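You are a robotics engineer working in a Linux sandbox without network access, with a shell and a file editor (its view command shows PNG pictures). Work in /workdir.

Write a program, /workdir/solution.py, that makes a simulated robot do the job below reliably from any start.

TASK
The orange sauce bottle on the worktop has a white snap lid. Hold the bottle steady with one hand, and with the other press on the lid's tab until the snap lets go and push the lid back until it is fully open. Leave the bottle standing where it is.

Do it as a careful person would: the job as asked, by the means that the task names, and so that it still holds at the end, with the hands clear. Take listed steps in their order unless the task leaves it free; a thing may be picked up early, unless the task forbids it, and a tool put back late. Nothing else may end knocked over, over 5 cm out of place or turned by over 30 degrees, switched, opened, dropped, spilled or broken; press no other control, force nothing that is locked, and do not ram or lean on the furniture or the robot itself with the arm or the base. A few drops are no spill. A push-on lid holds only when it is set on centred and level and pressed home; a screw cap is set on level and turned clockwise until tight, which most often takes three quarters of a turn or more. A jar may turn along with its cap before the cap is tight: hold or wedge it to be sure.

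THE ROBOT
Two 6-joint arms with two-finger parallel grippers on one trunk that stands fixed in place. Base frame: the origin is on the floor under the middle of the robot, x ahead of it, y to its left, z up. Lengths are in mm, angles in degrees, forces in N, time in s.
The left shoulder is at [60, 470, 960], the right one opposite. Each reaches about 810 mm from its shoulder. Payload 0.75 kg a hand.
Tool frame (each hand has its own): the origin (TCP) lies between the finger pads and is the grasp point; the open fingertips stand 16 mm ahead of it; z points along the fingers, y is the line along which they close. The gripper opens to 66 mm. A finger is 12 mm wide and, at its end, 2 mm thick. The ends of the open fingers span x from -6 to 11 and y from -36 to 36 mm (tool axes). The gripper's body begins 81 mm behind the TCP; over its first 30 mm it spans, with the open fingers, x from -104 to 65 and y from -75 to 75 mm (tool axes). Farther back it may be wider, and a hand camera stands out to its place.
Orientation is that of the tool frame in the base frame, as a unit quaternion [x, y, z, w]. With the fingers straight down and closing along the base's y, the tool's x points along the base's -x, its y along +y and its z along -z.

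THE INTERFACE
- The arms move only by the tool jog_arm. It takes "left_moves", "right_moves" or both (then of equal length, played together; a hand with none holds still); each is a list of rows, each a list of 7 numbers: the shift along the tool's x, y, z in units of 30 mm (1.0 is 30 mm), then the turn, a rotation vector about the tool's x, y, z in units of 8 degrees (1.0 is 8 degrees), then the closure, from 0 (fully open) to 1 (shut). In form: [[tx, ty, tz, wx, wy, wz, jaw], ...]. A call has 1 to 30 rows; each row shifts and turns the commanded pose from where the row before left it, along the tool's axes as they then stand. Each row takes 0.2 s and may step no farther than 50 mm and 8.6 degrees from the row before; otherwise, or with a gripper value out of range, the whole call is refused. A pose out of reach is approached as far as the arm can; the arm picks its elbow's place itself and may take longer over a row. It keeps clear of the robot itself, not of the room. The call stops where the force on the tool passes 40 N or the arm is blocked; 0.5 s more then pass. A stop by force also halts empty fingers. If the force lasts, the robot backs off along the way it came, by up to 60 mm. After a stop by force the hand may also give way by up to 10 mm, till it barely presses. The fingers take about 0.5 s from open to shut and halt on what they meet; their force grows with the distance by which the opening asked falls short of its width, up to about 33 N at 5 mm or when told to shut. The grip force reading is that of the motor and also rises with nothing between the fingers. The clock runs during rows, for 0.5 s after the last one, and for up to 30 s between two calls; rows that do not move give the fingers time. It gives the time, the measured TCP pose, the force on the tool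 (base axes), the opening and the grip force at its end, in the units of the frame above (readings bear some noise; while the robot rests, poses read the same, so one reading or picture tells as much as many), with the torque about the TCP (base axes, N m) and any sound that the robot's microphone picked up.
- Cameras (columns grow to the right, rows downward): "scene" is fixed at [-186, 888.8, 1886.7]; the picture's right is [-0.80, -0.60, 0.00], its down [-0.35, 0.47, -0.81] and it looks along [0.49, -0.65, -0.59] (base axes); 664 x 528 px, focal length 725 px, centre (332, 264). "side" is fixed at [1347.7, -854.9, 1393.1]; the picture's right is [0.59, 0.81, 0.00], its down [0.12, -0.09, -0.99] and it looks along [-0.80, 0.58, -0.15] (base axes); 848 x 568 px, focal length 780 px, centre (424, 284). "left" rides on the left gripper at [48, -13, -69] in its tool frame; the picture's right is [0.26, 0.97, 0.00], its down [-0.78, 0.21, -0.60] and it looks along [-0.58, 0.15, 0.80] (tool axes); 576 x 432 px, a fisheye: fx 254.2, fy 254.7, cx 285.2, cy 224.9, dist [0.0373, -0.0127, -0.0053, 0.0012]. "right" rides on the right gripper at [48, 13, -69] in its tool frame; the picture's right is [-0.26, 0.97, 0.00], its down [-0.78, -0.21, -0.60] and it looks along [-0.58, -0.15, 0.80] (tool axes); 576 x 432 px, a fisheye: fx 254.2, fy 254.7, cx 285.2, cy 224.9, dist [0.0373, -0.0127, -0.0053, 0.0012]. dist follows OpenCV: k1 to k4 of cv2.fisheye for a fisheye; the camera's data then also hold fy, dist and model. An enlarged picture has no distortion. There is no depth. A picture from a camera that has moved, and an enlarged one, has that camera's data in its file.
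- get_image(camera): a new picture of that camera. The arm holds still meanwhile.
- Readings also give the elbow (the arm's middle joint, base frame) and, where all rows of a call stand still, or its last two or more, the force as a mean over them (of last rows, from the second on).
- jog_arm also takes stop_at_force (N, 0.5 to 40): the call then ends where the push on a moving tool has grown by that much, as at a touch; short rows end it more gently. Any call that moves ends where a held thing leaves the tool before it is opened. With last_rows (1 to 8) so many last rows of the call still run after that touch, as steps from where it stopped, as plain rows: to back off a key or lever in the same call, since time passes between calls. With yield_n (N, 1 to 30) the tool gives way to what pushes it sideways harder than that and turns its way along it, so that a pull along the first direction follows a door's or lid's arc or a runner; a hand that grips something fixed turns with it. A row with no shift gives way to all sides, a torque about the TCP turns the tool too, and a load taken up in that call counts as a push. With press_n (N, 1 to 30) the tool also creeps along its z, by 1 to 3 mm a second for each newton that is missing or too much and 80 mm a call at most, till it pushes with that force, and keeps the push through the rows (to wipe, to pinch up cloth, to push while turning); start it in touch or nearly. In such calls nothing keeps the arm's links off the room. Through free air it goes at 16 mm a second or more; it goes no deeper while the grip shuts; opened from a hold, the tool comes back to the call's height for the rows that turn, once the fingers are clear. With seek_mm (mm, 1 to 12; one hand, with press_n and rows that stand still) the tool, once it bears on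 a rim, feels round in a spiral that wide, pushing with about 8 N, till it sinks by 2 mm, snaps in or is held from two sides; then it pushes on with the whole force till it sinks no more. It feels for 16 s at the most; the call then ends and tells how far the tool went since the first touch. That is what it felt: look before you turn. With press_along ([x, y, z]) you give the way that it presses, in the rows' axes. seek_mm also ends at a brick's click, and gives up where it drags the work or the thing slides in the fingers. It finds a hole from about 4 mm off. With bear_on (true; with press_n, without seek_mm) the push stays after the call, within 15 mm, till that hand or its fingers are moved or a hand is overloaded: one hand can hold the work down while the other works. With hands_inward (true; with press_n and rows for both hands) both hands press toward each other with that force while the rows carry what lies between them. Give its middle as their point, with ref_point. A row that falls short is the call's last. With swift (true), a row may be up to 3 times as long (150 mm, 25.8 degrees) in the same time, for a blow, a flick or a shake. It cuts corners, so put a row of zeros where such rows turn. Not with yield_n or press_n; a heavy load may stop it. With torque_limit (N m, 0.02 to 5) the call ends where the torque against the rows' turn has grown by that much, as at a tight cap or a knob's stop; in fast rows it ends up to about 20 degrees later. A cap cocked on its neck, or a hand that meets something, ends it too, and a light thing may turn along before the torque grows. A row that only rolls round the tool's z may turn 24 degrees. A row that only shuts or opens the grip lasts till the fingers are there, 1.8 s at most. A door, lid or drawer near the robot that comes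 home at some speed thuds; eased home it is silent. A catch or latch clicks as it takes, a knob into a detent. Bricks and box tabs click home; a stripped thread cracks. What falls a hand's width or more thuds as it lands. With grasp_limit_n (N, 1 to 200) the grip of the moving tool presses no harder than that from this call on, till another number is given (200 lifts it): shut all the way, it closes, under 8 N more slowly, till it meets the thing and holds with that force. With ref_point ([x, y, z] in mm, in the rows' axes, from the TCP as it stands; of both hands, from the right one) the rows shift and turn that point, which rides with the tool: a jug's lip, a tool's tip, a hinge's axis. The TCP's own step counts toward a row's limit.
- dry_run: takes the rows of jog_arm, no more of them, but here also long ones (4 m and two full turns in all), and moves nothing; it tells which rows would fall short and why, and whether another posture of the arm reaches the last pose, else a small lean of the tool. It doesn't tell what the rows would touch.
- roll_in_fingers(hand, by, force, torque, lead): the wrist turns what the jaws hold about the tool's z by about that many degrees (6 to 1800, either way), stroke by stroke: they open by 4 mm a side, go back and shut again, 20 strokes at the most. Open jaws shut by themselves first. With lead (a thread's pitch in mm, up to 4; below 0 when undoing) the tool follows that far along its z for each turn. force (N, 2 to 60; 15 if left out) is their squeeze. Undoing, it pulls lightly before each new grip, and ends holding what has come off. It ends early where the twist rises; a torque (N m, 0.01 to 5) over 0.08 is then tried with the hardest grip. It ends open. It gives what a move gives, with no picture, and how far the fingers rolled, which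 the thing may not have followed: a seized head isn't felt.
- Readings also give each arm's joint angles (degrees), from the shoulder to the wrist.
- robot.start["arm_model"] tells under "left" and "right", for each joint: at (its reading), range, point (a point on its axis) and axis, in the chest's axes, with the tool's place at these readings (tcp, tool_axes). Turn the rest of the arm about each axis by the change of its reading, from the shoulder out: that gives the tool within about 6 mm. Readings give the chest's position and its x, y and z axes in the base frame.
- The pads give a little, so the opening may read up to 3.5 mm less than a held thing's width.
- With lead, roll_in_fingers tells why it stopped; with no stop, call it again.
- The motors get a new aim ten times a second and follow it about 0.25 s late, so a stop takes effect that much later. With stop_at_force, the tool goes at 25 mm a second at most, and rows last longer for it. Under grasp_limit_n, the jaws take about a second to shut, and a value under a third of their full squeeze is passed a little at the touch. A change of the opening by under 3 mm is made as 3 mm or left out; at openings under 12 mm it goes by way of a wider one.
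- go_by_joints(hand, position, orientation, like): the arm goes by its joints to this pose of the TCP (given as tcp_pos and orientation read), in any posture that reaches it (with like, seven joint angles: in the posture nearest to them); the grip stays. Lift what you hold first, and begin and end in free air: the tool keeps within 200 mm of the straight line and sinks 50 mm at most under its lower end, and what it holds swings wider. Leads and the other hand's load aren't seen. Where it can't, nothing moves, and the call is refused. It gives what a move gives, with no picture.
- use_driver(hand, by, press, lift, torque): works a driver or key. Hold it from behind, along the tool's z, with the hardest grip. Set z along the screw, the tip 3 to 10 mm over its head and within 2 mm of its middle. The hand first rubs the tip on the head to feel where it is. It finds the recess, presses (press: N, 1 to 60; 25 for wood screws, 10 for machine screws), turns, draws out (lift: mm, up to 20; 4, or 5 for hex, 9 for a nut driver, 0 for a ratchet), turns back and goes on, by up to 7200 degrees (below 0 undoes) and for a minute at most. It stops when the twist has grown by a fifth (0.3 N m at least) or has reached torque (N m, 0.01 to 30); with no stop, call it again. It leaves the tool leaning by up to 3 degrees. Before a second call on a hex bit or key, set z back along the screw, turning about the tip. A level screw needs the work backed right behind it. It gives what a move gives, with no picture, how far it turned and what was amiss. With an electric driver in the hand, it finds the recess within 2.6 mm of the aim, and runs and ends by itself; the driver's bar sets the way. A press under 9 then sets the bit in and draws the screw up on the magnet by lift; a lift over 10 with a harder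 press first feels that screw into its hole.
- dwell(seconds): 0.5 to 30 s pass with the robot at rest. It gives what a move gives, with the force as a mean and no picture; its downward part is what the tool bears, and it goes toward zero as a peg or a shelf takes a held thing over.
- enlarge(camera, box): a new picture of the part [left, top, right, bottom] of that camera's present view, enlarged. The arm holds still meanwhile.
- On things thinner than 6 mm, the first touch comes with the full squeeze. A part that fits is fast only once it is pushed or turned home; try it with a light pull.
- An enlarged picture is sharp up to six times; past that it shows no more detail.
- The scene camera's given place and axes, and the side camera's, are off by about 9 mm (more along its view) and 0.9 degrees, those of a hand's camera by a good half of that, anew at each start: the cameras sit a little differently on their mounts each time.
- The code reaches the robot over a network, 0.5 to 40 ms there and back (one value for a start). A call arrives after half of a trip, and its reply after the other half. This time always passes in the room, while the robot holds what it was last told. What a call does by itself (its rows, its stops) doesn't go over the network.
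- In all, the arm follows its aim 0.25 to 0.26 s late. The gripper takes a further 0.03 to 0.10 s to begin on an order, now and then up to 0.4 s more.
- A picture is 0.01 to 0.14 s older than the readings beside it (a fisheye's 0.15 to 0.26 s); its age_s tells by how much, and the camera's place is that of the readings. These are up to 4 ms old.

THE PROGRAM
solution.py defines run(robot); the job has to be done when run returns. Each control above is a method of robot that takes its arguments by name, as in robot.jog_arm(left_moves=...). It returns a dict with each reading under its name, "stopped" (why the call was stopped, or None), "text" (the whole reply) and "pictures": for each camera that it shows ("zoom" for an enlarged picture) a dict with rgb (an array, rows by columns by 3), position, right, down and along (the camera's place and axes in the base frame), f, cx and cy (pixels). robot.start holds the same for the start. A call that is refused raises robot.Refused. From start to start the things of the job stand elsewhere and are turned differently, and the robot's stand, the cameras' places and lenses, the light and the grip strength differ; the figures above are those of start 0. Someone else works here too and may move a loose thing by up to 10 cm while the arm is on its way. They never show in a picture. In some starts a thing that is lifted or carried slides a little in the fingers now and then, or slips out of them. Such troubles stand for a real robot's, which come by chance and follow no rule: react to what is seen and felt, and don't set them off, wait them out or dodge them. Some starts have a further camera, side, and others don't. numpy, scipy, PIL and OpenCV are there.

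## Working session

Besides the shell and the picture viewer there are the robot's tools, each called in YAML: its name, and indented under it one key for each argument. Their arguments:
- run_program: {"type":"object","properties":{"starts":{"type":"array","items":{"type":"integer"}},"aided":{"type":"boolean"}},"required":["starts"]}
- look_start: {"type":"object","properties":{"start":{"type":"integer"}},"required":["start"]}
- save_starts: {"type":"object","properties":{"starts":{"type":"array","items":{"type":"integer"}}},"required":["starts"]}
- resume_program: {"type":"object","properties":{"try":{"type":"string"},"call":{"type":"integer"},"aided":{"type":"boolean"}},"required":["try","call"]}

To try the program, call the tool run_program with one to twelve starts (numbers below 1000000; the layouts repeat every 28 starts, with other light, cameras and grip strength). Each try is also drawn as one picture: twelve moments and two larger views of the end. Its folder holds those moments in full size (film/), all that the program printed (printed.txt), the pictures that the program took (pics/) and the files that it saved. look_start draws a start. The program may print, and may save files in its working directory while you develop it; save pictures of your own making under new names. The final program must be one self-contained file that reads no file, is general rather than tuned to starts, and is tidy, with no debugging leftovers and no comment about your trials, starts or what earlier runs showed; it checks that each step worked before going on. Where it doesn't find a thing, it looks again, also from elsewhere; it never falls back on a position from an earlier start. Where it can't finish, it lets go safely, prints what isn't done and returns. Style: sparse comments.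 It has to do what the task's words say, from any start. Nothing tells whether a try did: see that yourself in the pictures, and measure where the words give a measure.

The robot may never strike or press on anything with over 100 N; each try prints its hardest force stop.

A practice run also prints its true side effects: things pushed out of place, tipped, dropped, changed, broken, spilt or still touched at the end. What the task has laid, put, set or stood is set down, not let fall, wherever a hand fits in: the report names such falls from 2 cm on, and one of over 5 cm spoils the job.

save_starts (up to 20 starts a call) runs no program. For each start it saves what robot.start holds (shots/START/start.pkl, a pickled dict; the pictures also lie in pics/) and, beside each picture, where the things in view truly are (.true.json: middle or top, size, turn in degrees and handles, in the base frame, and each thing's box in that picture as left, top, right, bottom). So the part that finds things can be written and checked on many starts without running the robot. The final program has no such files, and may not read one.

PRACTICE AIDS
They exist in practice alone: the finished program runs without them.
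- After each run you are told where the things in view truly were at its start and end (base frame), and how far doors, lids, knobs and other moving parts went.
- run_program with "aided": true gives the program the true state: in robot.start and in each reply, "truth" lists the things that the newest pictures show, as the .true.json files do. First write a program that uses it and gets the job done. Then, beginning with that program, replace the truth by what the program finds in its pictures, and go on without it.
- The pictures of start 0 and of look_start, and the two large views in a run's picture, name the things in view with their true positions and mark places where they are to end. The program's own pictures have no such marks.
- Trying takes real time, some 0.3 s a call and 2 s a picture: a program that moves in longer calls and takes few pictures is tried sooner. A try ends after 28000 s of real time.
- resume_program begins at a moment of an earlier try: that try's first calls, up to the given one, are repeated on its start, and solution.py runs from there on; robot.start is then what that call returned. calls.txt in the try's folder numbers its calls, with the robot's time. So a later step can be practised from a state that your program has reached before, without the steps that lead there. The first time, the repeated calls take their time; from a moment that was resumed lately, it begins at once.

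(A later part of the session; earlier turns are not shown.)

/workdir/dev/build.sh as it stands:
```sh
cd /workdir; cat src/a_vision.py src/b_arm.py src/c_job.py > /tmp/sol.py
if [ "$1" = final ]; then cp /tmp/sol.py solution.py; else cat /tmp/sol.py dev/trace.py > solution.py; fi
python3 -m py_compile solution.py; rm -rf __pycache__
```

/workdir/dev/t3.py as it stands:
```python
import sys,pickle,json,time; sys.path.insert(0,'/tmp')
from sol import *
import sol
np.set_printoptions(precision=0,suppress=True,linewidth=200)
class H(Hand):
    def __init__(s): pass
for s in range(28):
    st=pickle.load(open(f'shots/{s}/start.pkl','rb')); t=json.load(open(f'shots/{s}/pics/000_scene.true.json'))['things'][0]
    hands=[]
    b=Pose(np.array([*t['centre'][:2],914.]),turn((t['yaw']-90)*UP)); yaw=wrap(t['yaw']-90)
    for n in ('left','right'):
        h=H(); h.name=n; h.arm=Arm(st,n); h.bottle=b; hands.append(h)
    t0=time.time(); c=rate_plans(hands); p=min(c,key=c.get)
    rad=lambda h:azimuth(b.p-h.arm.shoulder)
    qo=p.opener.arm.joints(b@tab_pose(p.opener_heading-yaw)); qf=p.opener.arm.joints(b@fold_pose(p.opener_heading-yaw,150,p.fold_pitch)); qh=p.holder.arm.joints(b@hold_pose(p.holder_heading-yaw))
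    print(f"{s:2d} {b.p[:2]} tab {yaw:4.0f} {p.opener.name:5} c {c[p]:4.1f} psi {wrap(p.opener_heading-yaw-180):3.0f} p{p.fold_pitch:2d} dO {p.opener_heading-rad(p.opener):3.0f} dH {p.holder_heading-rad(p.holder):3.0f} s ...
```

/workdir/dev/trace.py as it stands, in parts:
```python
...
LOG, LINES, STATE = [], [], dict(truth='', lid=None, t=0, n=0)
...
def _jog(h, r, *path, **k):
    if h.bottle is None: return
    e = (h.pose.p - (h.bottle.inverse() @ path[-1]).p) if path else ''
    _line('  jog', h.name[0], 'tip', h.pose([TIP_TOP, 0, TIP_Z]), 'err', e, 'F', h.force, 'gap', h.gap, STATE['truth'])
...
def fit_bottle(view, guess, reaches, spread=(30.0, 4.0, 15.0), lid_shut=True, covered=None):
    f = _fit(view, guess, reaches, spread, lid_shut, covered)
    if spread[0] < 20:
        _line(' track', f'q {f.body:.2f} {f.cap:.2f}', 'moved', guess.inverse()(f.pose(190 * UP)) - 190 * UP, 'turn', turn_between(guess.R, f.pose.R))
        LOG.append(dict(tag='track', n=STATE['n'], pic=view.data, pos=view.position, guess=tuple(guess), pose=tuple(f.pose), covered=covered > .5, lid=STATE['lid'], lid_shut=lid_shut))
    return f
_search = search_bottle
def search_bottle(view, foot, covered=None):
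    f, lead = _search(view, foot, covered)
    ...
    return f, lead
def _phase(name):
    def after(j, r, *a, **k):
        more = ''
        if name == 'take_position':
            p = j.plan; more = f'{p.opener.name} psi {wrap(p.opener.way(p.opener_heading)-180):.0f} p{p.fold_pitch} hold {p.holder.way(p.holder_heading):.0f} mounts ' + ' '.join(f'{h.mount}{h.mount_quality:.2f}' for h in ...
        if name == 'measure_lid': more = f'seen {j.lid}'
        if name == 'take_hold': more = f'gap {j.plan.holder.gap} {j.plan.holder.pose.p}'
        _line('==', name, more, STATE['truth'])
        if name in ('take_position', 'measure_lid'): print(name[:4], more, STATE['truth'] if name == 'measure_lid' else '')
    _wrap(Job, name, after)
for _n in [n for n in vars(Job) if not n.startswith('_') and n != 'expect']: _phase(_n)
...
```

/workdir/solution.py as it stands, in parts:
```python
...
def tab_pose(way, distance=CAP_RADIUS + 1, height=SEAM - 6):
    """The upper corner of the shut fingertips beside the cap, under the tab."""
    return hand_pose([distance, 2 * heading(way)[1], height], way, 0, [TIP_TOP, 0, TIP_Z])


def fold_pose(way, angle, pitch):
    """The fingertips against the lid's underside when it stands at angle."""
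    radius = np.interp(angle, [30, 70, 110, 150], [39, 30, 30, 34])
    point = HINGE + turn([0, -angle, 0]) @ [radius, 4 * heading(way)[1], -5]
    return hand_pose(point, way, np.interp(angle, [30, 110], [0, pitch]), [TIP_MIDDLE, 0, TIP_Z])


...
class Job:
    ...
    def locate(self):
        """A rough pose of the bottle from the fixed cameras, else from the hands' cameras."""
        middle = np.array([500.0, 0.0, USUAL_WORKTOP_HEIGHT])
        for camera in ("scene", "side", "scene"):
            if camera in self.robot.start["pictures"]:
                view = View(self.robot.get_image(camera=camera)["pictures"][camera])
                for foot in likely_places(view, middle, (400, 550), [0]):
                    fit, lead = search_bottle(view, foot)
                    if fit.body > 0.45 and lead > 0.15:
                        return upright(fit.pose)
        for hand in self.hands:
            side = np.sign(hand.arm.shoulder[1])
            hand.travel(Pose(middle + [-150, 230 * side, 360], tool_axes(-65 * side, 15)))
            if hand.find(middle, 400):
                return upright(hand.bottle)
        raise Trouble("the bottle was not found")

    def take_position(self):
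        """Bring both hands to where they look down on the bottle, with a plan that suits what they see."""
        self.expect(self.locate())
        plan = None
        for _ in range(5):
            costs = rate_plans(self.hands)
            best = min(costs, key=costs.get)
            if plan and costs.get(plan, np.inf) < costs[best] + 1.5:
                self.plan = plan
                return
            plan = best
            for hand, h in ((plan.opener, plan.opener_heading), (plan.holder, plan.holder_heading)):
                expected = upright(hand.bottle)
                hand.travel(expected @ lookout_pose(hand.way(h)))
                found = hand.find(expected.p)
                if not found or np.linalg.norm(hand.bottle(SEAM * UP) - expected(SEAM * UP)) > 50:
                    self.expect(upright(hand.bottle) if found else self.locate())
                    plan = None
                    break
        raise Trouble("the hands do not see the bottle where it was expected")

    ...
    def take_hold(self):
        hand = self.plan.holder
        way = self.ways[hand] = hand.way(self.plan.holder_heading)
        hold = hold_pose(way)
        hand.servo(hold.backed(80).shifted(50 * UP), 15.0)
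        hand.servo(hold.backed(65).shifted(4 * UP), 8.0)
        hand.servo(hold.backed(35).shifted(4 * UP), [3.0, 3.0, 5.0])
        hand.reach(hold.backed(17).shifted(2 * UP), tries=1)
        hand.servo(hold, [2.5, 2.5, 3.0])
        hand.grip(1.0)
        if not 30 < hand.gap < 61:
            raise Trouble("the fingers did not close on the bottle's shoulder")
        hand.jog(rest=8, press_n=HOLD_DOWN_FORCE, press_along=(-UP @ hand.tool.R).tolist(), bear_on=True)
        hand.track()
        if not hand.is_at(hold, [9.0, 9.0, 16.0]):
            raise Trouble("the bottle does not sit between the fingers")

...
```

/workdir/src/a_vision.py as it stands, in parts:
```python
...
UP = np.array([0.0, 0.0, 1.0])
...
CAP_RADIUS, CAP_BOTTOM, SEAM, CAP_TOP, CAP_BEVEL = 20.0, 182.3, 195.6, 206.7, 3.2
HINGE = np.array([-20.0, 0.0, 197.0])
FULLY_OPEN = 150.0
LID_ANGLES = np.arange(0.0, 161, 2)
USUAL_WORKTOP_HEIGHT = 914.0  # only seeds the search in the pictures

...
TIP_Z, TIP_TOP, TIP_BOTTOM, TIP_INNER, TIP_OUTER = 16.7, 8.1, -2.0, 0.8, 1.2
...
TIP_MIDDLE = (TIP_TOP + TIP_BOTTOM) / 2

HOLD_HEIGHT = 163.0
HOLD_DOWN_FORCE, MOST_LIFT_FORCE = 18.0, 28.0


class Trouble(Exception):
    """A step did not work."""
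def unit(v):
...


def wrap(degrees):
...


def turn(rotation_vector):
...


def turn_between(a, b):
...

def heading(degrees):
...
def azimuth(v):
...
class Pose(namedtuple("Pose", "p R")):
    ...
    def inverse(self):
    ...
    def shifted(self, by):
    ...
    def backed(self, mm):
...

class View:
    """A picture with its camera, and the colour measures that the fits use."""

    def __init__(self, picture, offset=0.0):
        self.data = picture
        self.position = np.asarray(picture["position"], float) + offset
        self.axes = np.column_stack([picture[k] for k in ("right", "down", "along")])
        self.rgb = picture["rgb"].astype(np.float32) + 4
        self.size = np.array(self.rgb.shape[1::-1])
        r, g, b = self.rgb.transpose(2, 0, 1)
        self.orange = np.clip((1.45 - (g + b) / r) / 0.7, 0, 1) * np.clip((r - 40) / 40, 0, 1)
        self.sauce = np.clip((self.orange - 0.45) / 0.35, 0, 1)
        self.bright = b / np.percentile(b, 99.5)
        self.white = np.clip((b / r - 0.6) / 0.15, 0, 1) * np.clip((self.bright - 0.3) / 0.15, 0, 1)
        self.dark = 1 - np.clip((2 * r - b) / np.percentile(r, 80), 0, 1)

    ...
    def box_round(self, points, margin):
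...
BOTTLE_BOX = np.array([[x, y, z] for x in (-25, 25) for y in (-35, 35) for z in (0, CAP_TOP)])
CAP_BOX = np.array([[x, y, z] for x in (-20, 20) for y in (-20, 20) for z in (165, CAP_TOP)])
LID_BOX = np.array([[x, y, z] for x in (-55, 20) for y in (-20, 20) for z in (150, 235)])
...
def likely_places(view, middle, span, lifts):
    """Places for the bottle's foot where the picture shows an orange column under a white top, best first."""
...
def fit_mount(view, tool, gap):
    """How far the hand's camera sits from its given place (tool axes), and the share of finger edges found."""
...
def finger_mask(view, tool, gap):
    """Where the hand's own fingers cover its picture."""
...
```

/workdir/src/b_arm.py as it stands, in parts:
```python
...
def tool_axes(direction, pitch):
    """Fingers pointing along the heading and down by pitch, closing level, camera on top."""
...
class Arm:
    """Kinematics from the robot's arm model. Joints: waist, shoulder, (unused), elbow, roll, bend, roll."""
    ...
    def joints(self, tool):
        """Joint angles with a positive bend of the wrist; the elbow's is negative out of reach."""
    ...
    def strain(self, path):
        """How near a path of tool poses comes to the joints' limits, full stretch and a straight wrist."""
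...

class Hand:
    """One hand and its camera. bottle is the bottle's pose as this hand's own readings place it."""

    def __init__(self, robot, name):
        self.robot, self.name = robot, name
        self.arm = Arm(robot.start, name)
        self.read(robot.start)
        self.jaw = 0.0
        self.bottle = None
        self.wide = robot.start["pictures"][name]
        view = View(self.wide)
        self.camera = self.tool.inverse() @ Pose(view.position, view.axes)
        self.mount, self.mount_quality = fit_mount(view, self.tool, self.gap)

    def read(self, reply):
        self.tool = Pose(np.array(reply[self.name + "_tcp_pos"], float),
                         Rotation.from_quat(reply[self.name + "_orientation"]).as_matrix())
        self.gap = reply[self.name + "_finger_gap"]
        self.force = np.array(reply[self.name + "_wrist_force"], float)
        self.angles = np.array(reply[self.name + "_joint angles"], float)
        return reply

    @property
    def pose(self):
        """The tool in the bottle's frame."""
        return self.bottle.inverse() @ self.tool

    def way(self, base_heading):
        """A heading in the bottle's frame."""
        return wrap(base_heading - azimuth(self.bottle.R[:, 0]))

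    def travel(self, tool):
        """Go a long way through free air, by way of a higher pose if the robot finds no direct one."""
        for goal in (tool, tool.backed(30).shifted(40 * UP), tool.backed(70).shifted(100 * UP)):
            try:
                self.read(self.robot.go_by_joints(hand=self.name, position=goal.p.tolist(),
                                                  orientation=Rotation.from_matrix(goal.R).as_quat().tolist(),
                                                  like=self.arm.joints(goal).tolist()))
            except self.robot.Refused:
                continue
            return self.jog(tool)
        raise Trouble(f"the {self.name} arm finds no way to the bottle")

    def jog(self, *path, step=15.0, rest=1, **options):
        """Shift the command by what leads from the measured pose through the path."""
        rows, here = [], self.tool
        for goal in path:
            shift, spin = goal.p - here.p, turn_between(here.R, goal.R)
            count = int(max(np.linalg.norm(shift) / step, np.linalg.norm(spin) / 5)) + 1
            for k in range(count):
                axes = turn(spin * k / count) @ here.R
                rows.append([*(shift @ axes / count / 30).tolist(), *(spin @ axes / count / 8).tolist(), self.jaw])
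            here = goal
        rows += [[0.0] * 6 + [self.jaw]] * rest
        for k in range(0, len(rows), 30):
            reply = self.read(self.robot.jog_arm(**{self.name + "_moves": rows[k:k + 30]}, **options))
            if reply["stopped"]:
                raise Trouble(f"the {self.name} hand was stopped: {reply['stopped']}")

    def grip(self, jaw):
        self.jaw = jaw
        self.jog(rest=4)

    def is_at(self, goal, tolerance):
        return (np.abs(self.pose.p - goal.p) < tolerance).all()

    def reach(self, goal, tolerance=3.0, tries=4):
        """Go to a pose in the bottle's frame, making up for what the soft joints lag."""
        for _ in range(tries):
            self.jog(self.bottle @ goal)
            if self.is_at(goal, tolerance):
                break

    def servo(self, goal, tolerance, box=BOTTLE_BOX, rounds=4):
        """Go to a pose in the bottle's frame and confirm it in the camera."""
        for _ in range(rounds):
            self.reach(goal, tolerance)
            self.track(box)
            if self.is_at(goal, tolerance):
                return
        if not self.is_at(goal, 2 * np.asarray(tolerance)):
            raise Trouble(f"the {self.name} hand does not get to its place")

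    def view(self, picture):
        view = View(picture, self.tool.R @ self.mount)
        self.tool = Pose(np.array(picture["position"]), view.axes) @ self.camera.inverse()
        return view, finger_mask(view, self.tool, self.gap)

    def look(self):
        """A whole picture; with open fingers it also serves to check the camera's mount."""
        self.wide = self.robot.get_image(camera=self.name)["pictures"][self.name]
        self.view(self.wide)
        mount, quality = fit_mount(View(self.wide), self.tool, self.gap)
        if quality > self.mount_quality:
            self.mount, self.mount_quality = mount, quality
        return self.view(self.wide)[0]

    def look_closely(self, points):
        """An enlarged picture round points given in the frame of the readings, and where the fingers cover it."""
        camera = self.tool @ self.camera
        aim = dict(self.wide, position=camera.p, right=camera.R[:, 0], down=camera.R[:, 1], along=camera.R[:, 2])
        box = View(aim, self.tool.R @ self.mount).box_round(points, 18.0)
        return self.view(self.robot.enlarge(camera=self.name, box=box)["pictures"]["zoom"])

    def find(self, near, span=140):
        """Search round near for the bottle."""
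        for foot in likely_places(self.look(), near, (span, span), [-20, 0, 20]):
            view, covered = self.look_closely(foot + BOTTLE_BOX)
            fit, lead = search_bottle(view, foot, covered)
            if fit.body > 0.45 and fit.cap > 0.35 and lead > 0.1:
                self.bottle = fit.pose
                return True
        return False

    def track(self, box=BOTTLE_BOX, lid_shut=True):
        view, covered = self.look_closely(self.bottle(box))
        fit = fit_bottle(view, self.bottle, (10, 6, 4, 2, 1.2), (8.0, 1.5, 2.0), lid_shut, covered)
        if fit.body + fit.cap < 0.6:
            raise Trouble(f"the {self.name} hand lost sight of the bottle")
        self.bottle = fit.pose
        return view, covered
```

View /tmp/m.png

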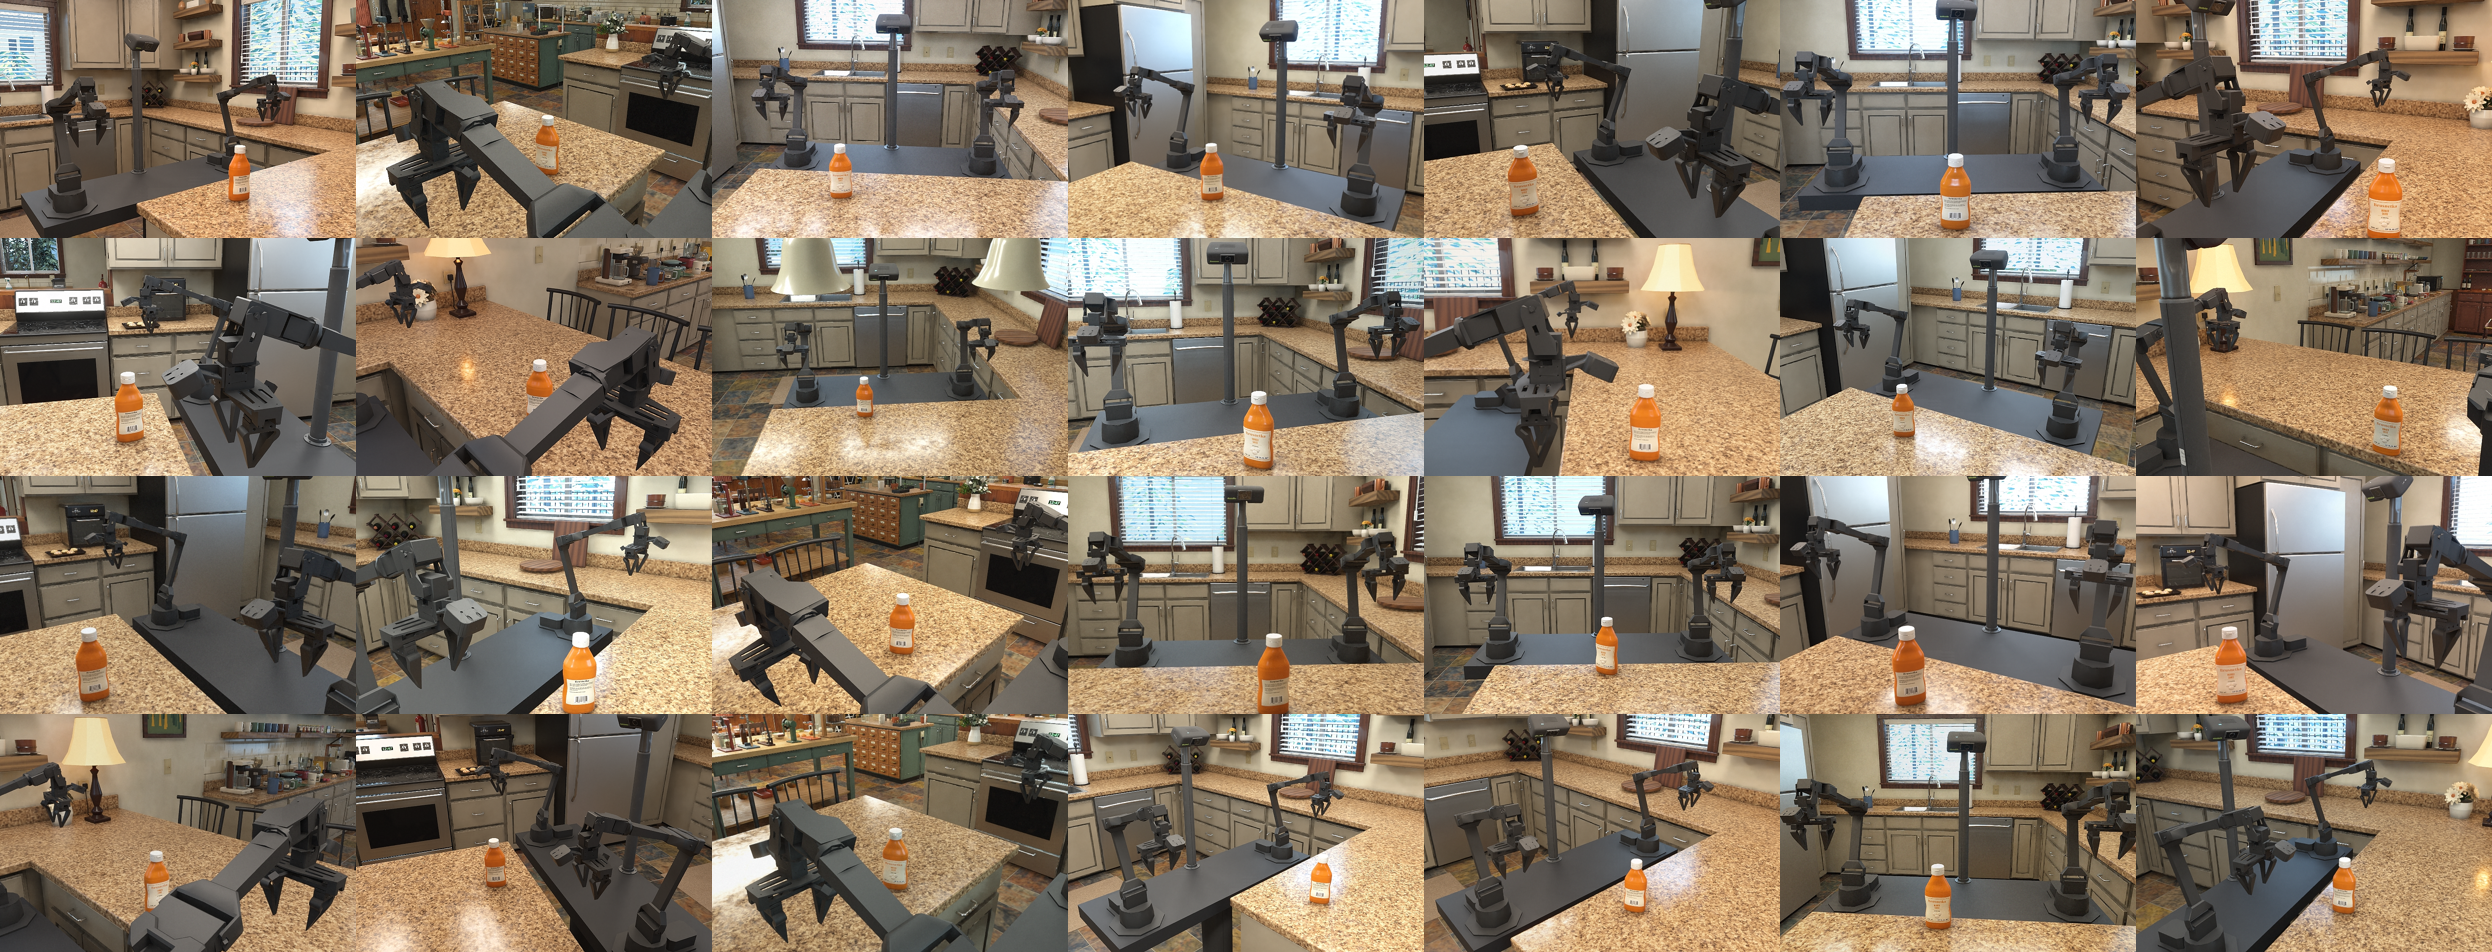

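```bash
cd /workdir && python3 - <<'EOF'
s=open('src/a_vision.py').read()
s=s.replace('''    def __init__(self, picture, offset=0.0):
        self.data = picture
        self.position = np.asarray(picture["position"], float) + offset
        self.axes = np.column_stack([picture[k] for k in ("right", "down", "along")])
''','''    def __init__(self, picture, camera=None):
        self.data = picture
        self.position, self.axes = camera or camera_of(picture)
''')
s=s.replace('''class View:''','''def camera_of(picture):
    return Pose(np.array(picture["position"], float), np.column_stack([picture[k] for k in ("right", "down", "along")]))


class View:''')
open('src/a_vision.py','w').write(s)

s=open('src/b_arm.py').read()
s=s[:s.index("class Hand:")]+'''class Hand:
    """One hand and its camera. bottle is the bottle's pose as this hand's own readings place it."""

    def __init__(self, robot, name):
        self.robot, self.name = robot, name
        self.arm = Arm(robot.start, name)
        self.skew = np.eye(3)  # the tool's true axes in those that are read
        self.jaw = 0.0
        self.bottle = None
        self.read(robot.start)
        self.wide = robot.start["pictures"][name]
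        self.camera = self.tool.inverse() @ camera_of(self.wide)
        self.mount, self.mount_quality = fit_mount(View(self.wide), self.tool, self.gap)

    def read(self, reply):
        axes = Rotation.from_quat(reply[self.name + "_orientation"]).as_matrix()
        self.tool = Pose(np.array(reply[self.name + "_tcp_pos"], float), axes @ self.skew)
        self.gap = reply[self.name + "_finger_gap"]
        self.force = np.array(reply[self.name + "_wrist_force"], float)
        return reply

    @property
    def pose(self):
        """The tool in the bottle's frame."""
        return self.bottle.inverse() @ self.tool

    @property
    def tip(self):
        return self.pose([TIP_TOP, 0, TIP_Z])

    def way(self, base_heading):
        """A heading in the bottle's frame."""
        return wrap(base_heading - azimuth(self.bottle.R[:, 0]))

    def travel(self, tool):
        """Go a long way, well above the bottle and short of full stretch."""
        def drawn_in(pose, mm):
            return pose.shifted(mm * unit((self.arm.shoulder - pose.backed(self.arm.hand).p) * [1, 1, 0]) + 70 * UP)

        near = np.linalg.norm(tool.p - self.tool.p) < 120 and np.linalg.norm(turn_between(tool.R, self.tool.R)) < 6
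        if near:
            return self.jog(tool)
        if self.tool.R[2, 2] > -0.7:
            self.jog(drawn_in(self.tool, 25), step=25.0)
        for mm in (25, 70, 0, 140):
            goal = drawn_in(tool, mm)
            orientation = Rotation.from_matrix(goal.R @ self.skew.T).as_quat()
            try:
                self.read(self.robot.go_by_joints(hand=self.name, position=goal.p.tolist(), orientation=orientation.tolist(),
                                                  like=self.arm.joints(goal).tolist()))
            except self.robot.Refused:
                continue
            return self.jog(tool, step=25.0)
        raise Trouble(f"the {self.name} arm finds no way to the bottle")

    def jog(self, goal=None, step=15.0, rest=1, **options):
        """Shift the command by what leads from the measured pose to the goal."""
        rows = []
        if goal:
            shift, spin = goal.p - self.tool.p, turn_between(self.tool.R, goal.R)
            count = int(max(np.linalg.norm(shift) / step, np.linalg.norm(spin) / 5)) + 1
            for k in range(count):
                axes = turn(spin * k / count) @ self.tool.R @ self.skew.T
                rows.append([*(shift @ axes / count / 30).tolist(), *(spin @ axes / count / 8).tolist(), self.jaw])
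        rows += [[0.0] * 6 + [self.jaw]] * rest
        for k in range(0, len(rows), 30):
            reply = self.read(self.robot.jog_arm(**{self.name + "_moves": rows[k:k + 30]}, **options))
            if reply["stopped"]:
                raise Trouble(f"the {self.name} hand was stopped: {reply['stopped']}")

    def grip(self, jaw):
        if jaw != self.jaw:
            self.jaw = jaw
            self.jog(rest=4)

    def nudge(self, shift):
        self.jog(self.bottle @ self.pose.shifted(shift))

    def is_at(self, goal, tolerance):
        return (np.abs(self.pose.p - goal.p) < tolerance).all()

    def reach(self, goal, tolerance, tries=4):
        """Go to a pose in the bottle's frame, making up for what the soft joints lag."""
        for _ in range(tries):
            self.jog(self.bottle @ goal)
            if self.is_at(goal, tolerance):
                break

    def servo(self, goal, tolerance, look):
        """Go to a pose in the bottle's frame and confirm it by look(), which renews the bottle's pose."""
        for _ in range(4):
            self.reach(goal, tolerance)
            look()
            if self.is_at(goal, 1.3 * np.asarray(tolerance)):
                return
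        if not self.is_at(goal, 2.5 * np.asarray(tolerance)):
            raise Trouble(f"the {self.name} hand does not get to its place")

    def view(self, picture):
        reading = camera_of(picture) @ self.camera.inverse()
        self.tool = Pose(reading.p, reading.R @ self.skew)
        return View(picture, self.tool @ self.camera.shifted(self.mount))

    def look(self):
        """A whole picture, which also serves to check the camera's mount against the open fingers."""
        self.wide = self.robot.get_image(camera=self.name)["pictures"][self.name]
        view = View(self.wide)
        mount, quality = fit_mount(view, camera_of(self.wide) @ self.camera.inverse(), self.gap)
        if quality > self.mount_quality:
            self.mount, self.mount_quality = mount, quality
        return self.view(self.wide)

    def look_closely(self, points):
        """An enlarged picture round the points, and where the fingers cover it."""
        box = View(self.wide, self.tool @ self.camera.shifted(self.mount)).box_round(points, 18.0)
        view = self.view(self.robot.enlarge(camera=self.name, box=box)["pictures"]["zoom"])
        return view, finger_mask(view, self.tool, self.gap)

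    def place_bottle(self, seen):
        """The bottle stands upright: what it seems to lean is the error of the hand's reading."""
        in_tool = self.tool.inverse() @ seen
        axes = turn(np.degrees(np.cross(seen.R[:, 2], UP))) @ self.tool.R
        self.skew = self.skew @ self.tool.R.T @ axes
        self.tool = Pose(self.tool.p, axes)
        self.bottle = self.tool @ in_tool

    def find(self, near, span=140):
        """Search round near for the bottle."""
        for foot in likely_places(self.look(), near, (span, span), [-20, 0, 20]):
            view, covered = self.look_closely(foot + BOTTLE_BOX)
            fit, lead = search_bottle(view, foot, covered)
            if fit.body > 0.45 and fit.cap > 0.3 and lead > 0.1 and fit.pose.R[2, 2] > 0.95:
                self.place_bottle(fit.pose)
                return True
        return False

    def track(self, box, lid_shut):
        """Renew the bottle's pose from a picture of this part of it; False if it is not seen there."""
        view, covered = self.look_closely(self.bottle(box))
        fit = fit_bottle(view, self.bottle, (10, 6, 4, 2, 1.2), (8.0, 1.5, 2.0), lid_shut, covered)
        seen = fit.body + fit.cap > 0.7
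        if seen:
            self.place_bottle(fit.pose)
        return seen

    def watch(self):
        if not any(self.track(BOTTLE_BOX, False) for _ in range(2)):
            raise Trouble(f"the {self.name} hand lost sight of the bottle")
'''
open('src/b_arm.py','w').write(s)
EOF
cat > src/c_job.py <<'EOF'


# ---------------------------------------------------------------- tool poses in the bottle's frame

def hand_pose(point, way, pitch, on_tool):
    axes = tool_axes(way, pitch)
    return Pose(np.asarray(point, float) - axes @ on_tool, axes)


def lookout_pose(way):
    return hand_pose((CAP_TOP + 70) * UP, way, 0, [0, 0, 100])


def hold_pose(way):
    return hand_pose(HOLD_HEIGHT * UP, way, 0, [TIP_MIDDLE, 0, 4])


def inspect_pose(way):
    return hand_pose([26, 0, SEAM + 22], way, FOLD_PITCH, [TIP_MIDDLE, 0, TIP_Z + 34])


def tab_pose(way, distance=CAP_RADIUS + 1):
    """The upper corner of the shut fingertips beside the cap, under the tab."""
    return hand_pose([distance, 2 * heading(way)[1], SEAM - 6], way, 0, [TIP_TOP, 0, TIP_Z])


def fold_pose(way, angle):
    """The fingertips against the lid's underside when it stands at angle."""
    radius = np.interp(angle, [30, 70, 110, 150], [38, 29, 29, 33])
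    point = HINGE + turn([0, -angle, 0]) @ [radius, 4 * heading(way)[1], -5]
    return hand_pose(point, way, FOLD_PITCH, [TIP_MIDDLE, 0, TIP_Z])


def upright(pose):
    return Pose(pose(SEAM * UP) - SEAM * UP, turn(azimuth(pose.R[:, 0]) * UP))


# ---------------------------------------------------------------- sharing out the work

Plan = namedtuple("Plan", "opener opener_heading holder holder_heading")


def holding(way):
    behind_hinge = max(35 - abs(way), 0)
    return [lookout_pose(way), hold_pose(way).backed(65), hold_pose(way)], (behind_hinge / 22) ** 2


def opening(way):
    askew = 180 - abs(way)
    path = [lookout_pose(way), tab_pose(way, 42), tab_pose(way), *(fold_pose(way, a) for a in (55, 110, FULLY_OPEN))]
    return path, (askew / 45) ** 2 + (max(askew - 70, 0) / 8) ** 2


def rate_headings(hand, role):
    """The cost of each heading (base frame) from which the hand could play the role."""
    straight = azimuth(hand.bottle.p - hand.arm.shoulder)
    costs = {}
    for h in range(-180, 180, 4):
        if abs(h - straight) < 85:
            path, cost = role(hand.way(h))
            costs[h] = cost + hand.arm.strain([hand.bottle @ pose for pose in path]) + ((h - straight) / 55) ** 2
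    return costs


def rate_plans(hands):
    costs = {}
    for opener, holder in (hands, hands[::-1]):
        opens, holds = rate_headings(opener, opening), rate_headings(holder, holding)
        for a, b in product(opens, holds):
            crowding = max(115 - abs(wrap(a - b)), 0)
            costs[Plan(opener, a, holder, b)] = opens[a] + holds[b] + (crowding / 15) ** 2
    return costs


# ---------------------------------------------------------------- the job

class Job:
    def __init__(self, robot):
        self.robot = robot
        self.hands = Hand(robot, "left"), Hand(robot, "right")
        self.opener = self.holder = None
        self.ways = {}  # the hands that are down at the bottle, with their headings in its frame
        self.lid = 0.0

    def locate(self):
        """A rough pose of the bottle from the fixed cameras, else from the hands' cameras."""
        middle = np.array([500.0, 0.0, USUAL_WORKTOP_HEIGHT])
        for camera in ("scene", "side", "scene"):
            if camera in self.robot.start["pictures"]:
                view = View(self.robot.get_image(camera=camera)["pictures"][camera])
                for foot in likely_places(view, middle, (400, 550), [0]):
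                    fit, lead = search_bottle(view, foot)
                    if fit.body > 0.45 and lead > 0.15:
                        return fit.pose
        for hand in self.hands:
            side = np.sign(hand.arm.shoulder[1])
            hand.travel(Pose(middle + [-150, 230 * side, 360], tool_axes(-65 * side, 15)))
            if hand.find(middle, 400):
                return hand.bottle
        raise Trouble("the bottle was not found")

    def expect(self, bottle):
        for hand in self.hands:
            hand.bottle = upright(bottle)

    def take_position(self):
        """Bring both hands to where they look down on the bottle, by a plan that suits what they see."""
        if self.hands[0].bottle is None:
            self.expect(self.locate())
        plan = None
        for _ in range(6):
            costs = rate_plans(self.hands)
            best = min(costs, key=costs.get)
            if costs.get(plan, np.inf) < costs[best] + 1.5:
                self.opener, self.holder = plan.opener, plan.holder
                return plan
            plan = best
            for hand, h in ((plan.opener, plan.opener_heading), (plan.holder, plan.holder_heading)):
                expected = hand.bottle
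                hand.travel(expected @ lookout_pose(hand.way(h)))
                found = hand.find(expected.p)
                if not found or np.linalg.norm(hand.bottle.p - expected.p) > 60:
                    self.expect(hand.bottle if found else self.locate())
                    plan = None
                    break
        raise Trouble("the hands do not see the bottle where it was expected")

    def take_hold(self, base_heading):
        """Grip the bottle's shoulder and press it down on the worktop."""
        hand = self.holder
        self.ways[hand] = hand.way(base_heading)
        hold = hold_pose(self.ways[hand])
        hand.servo(hold.backed(85).shifted(55 * UP), 15.0, hand.watch)
        hand.servo(hold.backed(65).shifted(4 * UP), 8.0, hand.watch)
        hand.servo(hold.backed(35).shifted(4 * UP), [3.0, 3.0, 5.0], hand.watch)
        hand.reach(hold.backed(17).shifted(2 * UP), 3.0, tries=1)
        hand.servo(hold, [2.5, 2.5, 3.0], hand.watch)
        hand.grip(1.0)
        if not 30 < hand.gap < 61:
            raise Trouble("the fingers did not close on the bottle's shoulder")
        down = -UP @ hand.tool.R @ hand.skew.T
        hand.jog(rest=8, press_n=HOLD_DOWN_FORCE, press_along=down.tolist(), bear_on=True)
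        hand.watch()
        if not hand.is_at(hold, [9.0, 9.0, 16.0]):
            raise Trouble("the bottle does not sit between the fingers")

    def open_lid(self, base_heading):
        hand = self.opener
        if not hand.track(BOTTLE_BOX, False) and not hand.find(hand.bottle.p):
            raise Trouble(f"the {hand.name} hand lost sight of the bottle")
        self.ways[hand] = hand.way(base_heading)
        for _ in range(7):
            self.inspect()
            if self.lid > FULLY_OPEN - LID_TOLERANCE:
                return
            hand.grip(1.0)
            if self.lid < 35:
                self.lift_tab()
            else:
                self.fold_lid()
            hand.nudge([15, 0, 6])
        raise Trouble("the lid does not open fully")

    def inspect(self):
        hand = self.opener
        hand.reach(inspect_pose(self.ways[hand]), 6.0)
        hand.grip(0.0)
        hand.watch()
        self.measure_lid()

    def measure_lid(self):
        hand = self.opener
        view, covered = hand.look_closely(hand.bottle(LID_BOX))
        self.lid = LID_ANGLES[lid_match(view, hand.bottle, covered).argmax()]

    def lift_tab(self):
        """Slide the fingertips up the cap's side until the tab gives, and raise the lid part way."""
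        hand = self.opener
        way = self.ways[hand]

        def look():
            hand.track(CAP_BOX, self.lid < 6)

        hand.servo(tab_pose(way, 42), 5.0, look)
        hand.servo(tab_pose(way, 28), [2.5, 3.0, 3.0], look)
        hand.servo(tab_pose(way), [1.2, 3.0, 3.5], look)
        for _ in range(14):
            x, y, z = hand.tip
            if z > CAP_TOP - 3 or hand.force[2] < -MOST_LIFT_FORCE:
                break
            hand.nudge([np.clip(CAP_RADIUS + 0.7 - x, -2, 0), np.clip(y, -3, 3) - y, 6])
            if hand.tip[2] < SEAM + 1:
                look()
        if hand.tip[2] > CAP_TOP - 3:
            for angle in (32, 45, 58):
                hand.reach(fold_pose(way, angle), 6.0, tries=2)

    def fold_lid(self):
        """Follow the lid's arc over the hinge and press it lightly against its stop."""
        hand = self.opener
        way = self.ways[hand]
        first = np.clip(self.lid - 15, 35, 120)
        hand.reach(fold_pose(way, first).shifted([18, 0, 0]), 4.0)
        for angle in np.linspace(first, FULLY_OPEN, int((FULLY_OPEN - first) / 16) + 2):
            hand.reach(fold_pose(way, angle), 5.0, tries=2)
        for _ in range(4):
            hand.nudge([-1, 0, -5])
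            if hand.force[2] > STOP_FORCE:
                break

    def withdraw(self, hand):
        """Take the hand back to its lookout; the holder first slides off the bottle on the level."""
        if hand not in self.ways:
            return
        way = self.ways.pop(hand)
        if hand is self.holder:
            if hand.jaw:
                hand.nudge(3 * UP)
            hand.grip(0.0)
            hold = hold_pose(way).shifted(5 * UP)
            for distance in (12, 30, 60):
                if hold.inverse()(hand.pose.p)[2] > -distance:
                    hand.reach(hold.backed(distance), 5.0, tries=2)
        hand.reach(lookout_pose(way), 15.0)
        hand.grip(0.0)


def run(robot):
    job = Job(robot)
    plan = job.take_position()
    job.take_hold(plan.holder_heading)
    job.open_lid(plan.opener_heading)
    job.withdraw(job.holder)
    job.inspect()
    job.withdraw(job.opener)
EOF
python3 - <<'EOF'
s=open('/workdir/src/a_vision.py').read()
s=s.replace("HOLD_HEIGHT = 163.0\nHOLD_DOWN_FORCE, MOST_LIFT_FORCE = 18.0, 28.0\n","HOLD_HEIGHT, FOLD_PITCH, LID_TOLERANCE = 163.0, 5.0, 9.0\nHOLD_DOWN_FORCE, MOST_LIFT_FORCE, STOP_FORCE = 18.0, 28.0, 10.0\n")
open('/workdir/src/a_vision.py','w').write(s)
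s=open('/workdir/dev/trace.py').read()
s=s.replace("e = (h.pose.p - (h.bottle.inverse() @ path[-1]).p) if path else ''","e = (h.pose.p - (h.bottle.inverse() @ path[0]).p) if path else ''")
s=s.replace("p = j.plan; more","p = r; more").replace(" p{p.fold_pitch}","").replace("j.plan.holder","j.holder")
s=s.replace("_search = search_bottle","""_lm = lid_match
def lid_match(view, bottle, covered):
    m = _lm(view, bottle, covered)
    LOG.append(dict(tag='lid', n=STATE['n'], pic=view.data, cam=(view.position, view.axes), pose=tuple(bottle), covered=covered > .5, lid=STATE['lid']))
    return m
_search = search_bottle""").replace("pos=view.position, guess","cam=(view.position, view.axes), guess")
s=s.replace("if name == 'measure_lid': more = f'seen {j.lid}'","""if name == 'measure_lid':
            more = f'seen {j.lid}'
            if STATE['lid'] is not None:
                h = j.holder; v = h.view(j.robot.get_image(camera=h.name)['pictures'][h.name])
                LOG.append(dict(tag='lidH', n=STATE['n'], pic=v.data, cam=(v.position, v.axes), pose=tuple(h.bottle), covered=finger_mask(v, h.tool, h.gap) > .5, lid=STATE['lid']))""")
s=s.replace("if name in ('take_position', 'measure_lid'): print(name[:4], more, STATE['truth'] if name == 'measure_lid' else '')","if name == 'take_position': print(more.split(' mounts')[0], end='; ')\n        if name == 'measure_lid': print(f\"{j.lid:.0f}/{STATE['lid']}\", end=' ')")
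open('/workdir/dev/trace.py','w').write(s)
EOF
sh dev/build.sh; sed -i 's/,150,p.fold_pitch)/,150)/; s/ p{p.fold_pitch:2d}//' dev/t3.py; python3 dev/t3.py
```

```text
 0 [538.  18.] tab  165 left  c  0.8 psi  -9 dO  19 dH  42 sep 112 hold  -77 [  91. -125.   38.  -49.] [ 68. -96.  25. -81.] [55. 97. 57. 78.] 0.1
 1 [529. -64.] tab  107 left  c  0.5 psi   9 dO -15 dH  15 sep 120 hold  -51 [ 78. 126.  29.  50.] [ 46.  72.  20. 107.] [ 98. 140.  36.  35.] 0.1
 2 [ 494. -146.] tab   10 right c  7.6 psi -82 dO  71 dH  15 sep 148 hold  -50 [60. 89. 95. 80.] [78. 84. 93. 78.] [  51. -112.   22.  -67.] 0.1
 3 [402.  21.] tab -138 right c  0.2 psi  -2 dO -15 dH -19 sep 112 hold   66 [ 109. -137.   38.  -36.] [  88. -115.   23.  -62.] [110. 134.  43.  37.] 0.1
 4 [531. -18.] tab   85 left  c  0.6 psi  15 dO -34 dH -12 sep 112 hold  -53 [ 72. 103.  52.  70.] [51. 84. 43. 94.] [  90. -145.   30.  -31.] 0.1
 5 [523. -21.] tab  175 left  c  0.9 psi -23 dO  19 dH  40 sep 112 hold  -91 [  86. -123.   36.  -51.] [ 65. -93.  23. -85.] [ 74. 103.  57.  67.] 0.1
 6 [ 478. -100.] tab  -72 right c  1.0 psi -28 dO  38 dH  14 sep 120 hold   32 [100. 104.  64.  60.] [92. 97. 52. 72.] [  72. -132.   26.  -45.] 0.1
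 7 [428. -19.] tab  -81 right c  0.5 psi -19 dO  29 dH  13 sep 120 hold   41 [103. 113.  53.  54.] [ 89. 102.  40.  71.] [ 100. -145.   35.  -30.] 0.1
 8 [496. -48.] tab   34 left  c  2.3 psi  54 dO -42 dH  20 sep 156 hold   30 [55. 95. 60. 81.] [57. 87. 53. 89.] [ 99. 131.  41.  41.] 0.1
 9 [ 388. -132.] tab  168 left  c  0.8 psi -28 dO  21 dH  26 sep 112 hold  -96 [  80. -117.   37.  -57.] [ 60. -89.  26. -89.] [127. 123.  55.  41.] 0.1
10 [487. -56.] tab  -37 right c  2.1 psi -39 dO  60 dH -17 sep 172 hold  -31 [61. 91. 83. 79.] [67. 87. 76. 83.] [ 80. 129.  32.  46.] 0.1
11 [ 519. -113.] tab   81 left  c  3.3 psi  35 dO -12 dH  14 sep 116 hold  -29 [ 66. 123.  23.  55.] [ 33.  48.  18. 132.] [108. 144.  38.  30.] 0.1
12 [510. -34.] tab   27 left  c  2.7 psi  65 dO -40 dH  16 sep 148 hold   33 [58. 96. 57. 79.] [64. 89. 50. 86.] [ 96. 137.  36.  37.] 0.1
13 [ 316. -184.] tab -174 right c  0.5 psi  22 dO -20 dH -15 sep 112 hold   90 [ 146. -116.   56.  -49.] [ 134. -114.   35.  -58.] [ 72. 129.  28.  48.] 0.1
14 [567.  46.] tab -101 right c  1.2 psi -19 dO  14 dH -16 sep 116 hold   45 [ 73. 125.  27.  52.] [ 41.  64.  19. 116.] [ 86. 134.  33.  41.] 0.1
15 [ 383. -120.] tab  133 left  c  0.3 psi   3 dO  17 dH  21 sep 112 hold  -65 [  89. -128.   34.  -47.] [ 62. -91.  23. -87.] [128. 132.  50.  36.] 0.1
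16 [481. -23.] tab  -55 right c  1.5 psi -33 dO  45 dH  26 sep 116 hold   31 [77. 98. 67. 71.] [73. 90. 58. 81.] [  84. -119.   42.  -54.] 0.1
17 [599.  55.] tab -168 left  c  2.3 psi -64 dO -14 dH  16 sep 112 hold -132 [ 87. 137.  29.  39.] [63. 91. 24. 86.] [ 50. 110.  23.  68.] 0.1
18 [413.  15.] tab  -32 right c  1.8 psi -36 dO  58 dH -16 sep 180 hold  -36 [62. 92. 81. 78.] [66. 87. 73. 84.] [108. 140.  40.  32.] 0.1
19 [524.  63.] tab -136 right c  0.6 psi  20 dO  15 dH -15 sep 120 hold   80 [ 80. 130.  29.  46.] [ 46.  73.  22. 107.] [ 99. 141.  36.  34.] 0.1
20 [435. -23.] tab   64 left  c  0.9 psi  24 dO -39 dH -18 sep 124 hold  -32 [ 84. 102.  61.  66.] [73. 92. 50. 81.] [ 106. -136.   41.  -36.] 0.1
21 [408.  34.] tab -108 right c  0.2 psi   0 dO  17 dH -17 sep 140 hold   40 [105. 133.  38.  40.] [ 83. 110.  24.  67.] [112. 139.  42.  33.] 0.1
22 [453.   5.] tab -103 right c  0.2 psi  -9 dO  18 dH -14 sep 132 hold   39 [103. 131.  39.  42.] [ 83. 109.  25.  68.] [101. 142.  36.  32.] 0.1
23 [510.  14.] tab  120 left  c  0.2 psi  -4 dO -19 dH  13 sep 124 hold  -60 [ 97. 128.  38.  45.] [ 73. 100.  26.  77.] [ 87. 141.  30.  35.] 0.1
24 [570.  84.] tab  120 left  c  0.3 psi   4 dO -19 dH  17 sep 120 hold  -56 [ 97. 127.  38.  46.] [ 74. 101.  25.  76.] [ 50. 108.  24.  70.] 0.1
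25 [464. -86.] tab  123 left  c  0.3 psi -15 dO -18 dH  16 sep 132 hold  -63 [ 85. 126.  33.  49.] [54. 83. 25. 95.] [113. 140.  42.  32.] 0.1
26 [344. -51.] tab    0 left  c  3.0 psi  60 dO -59 dH -16 sep 160 hold   40 [61. 92. 81. 79.] [74. 88. 75. 81.] [ 124. -141.   44.  -30.] 0.1
27 [ 421. -137.] tab   99 left  c  0.3 psi   5 dO -17 dH  13 sep 132 hold  -43 [ 79. 124.  31.  52.] [ 47.  75.  22. 104.] [128. 146.  43.  26.] 0.1
```

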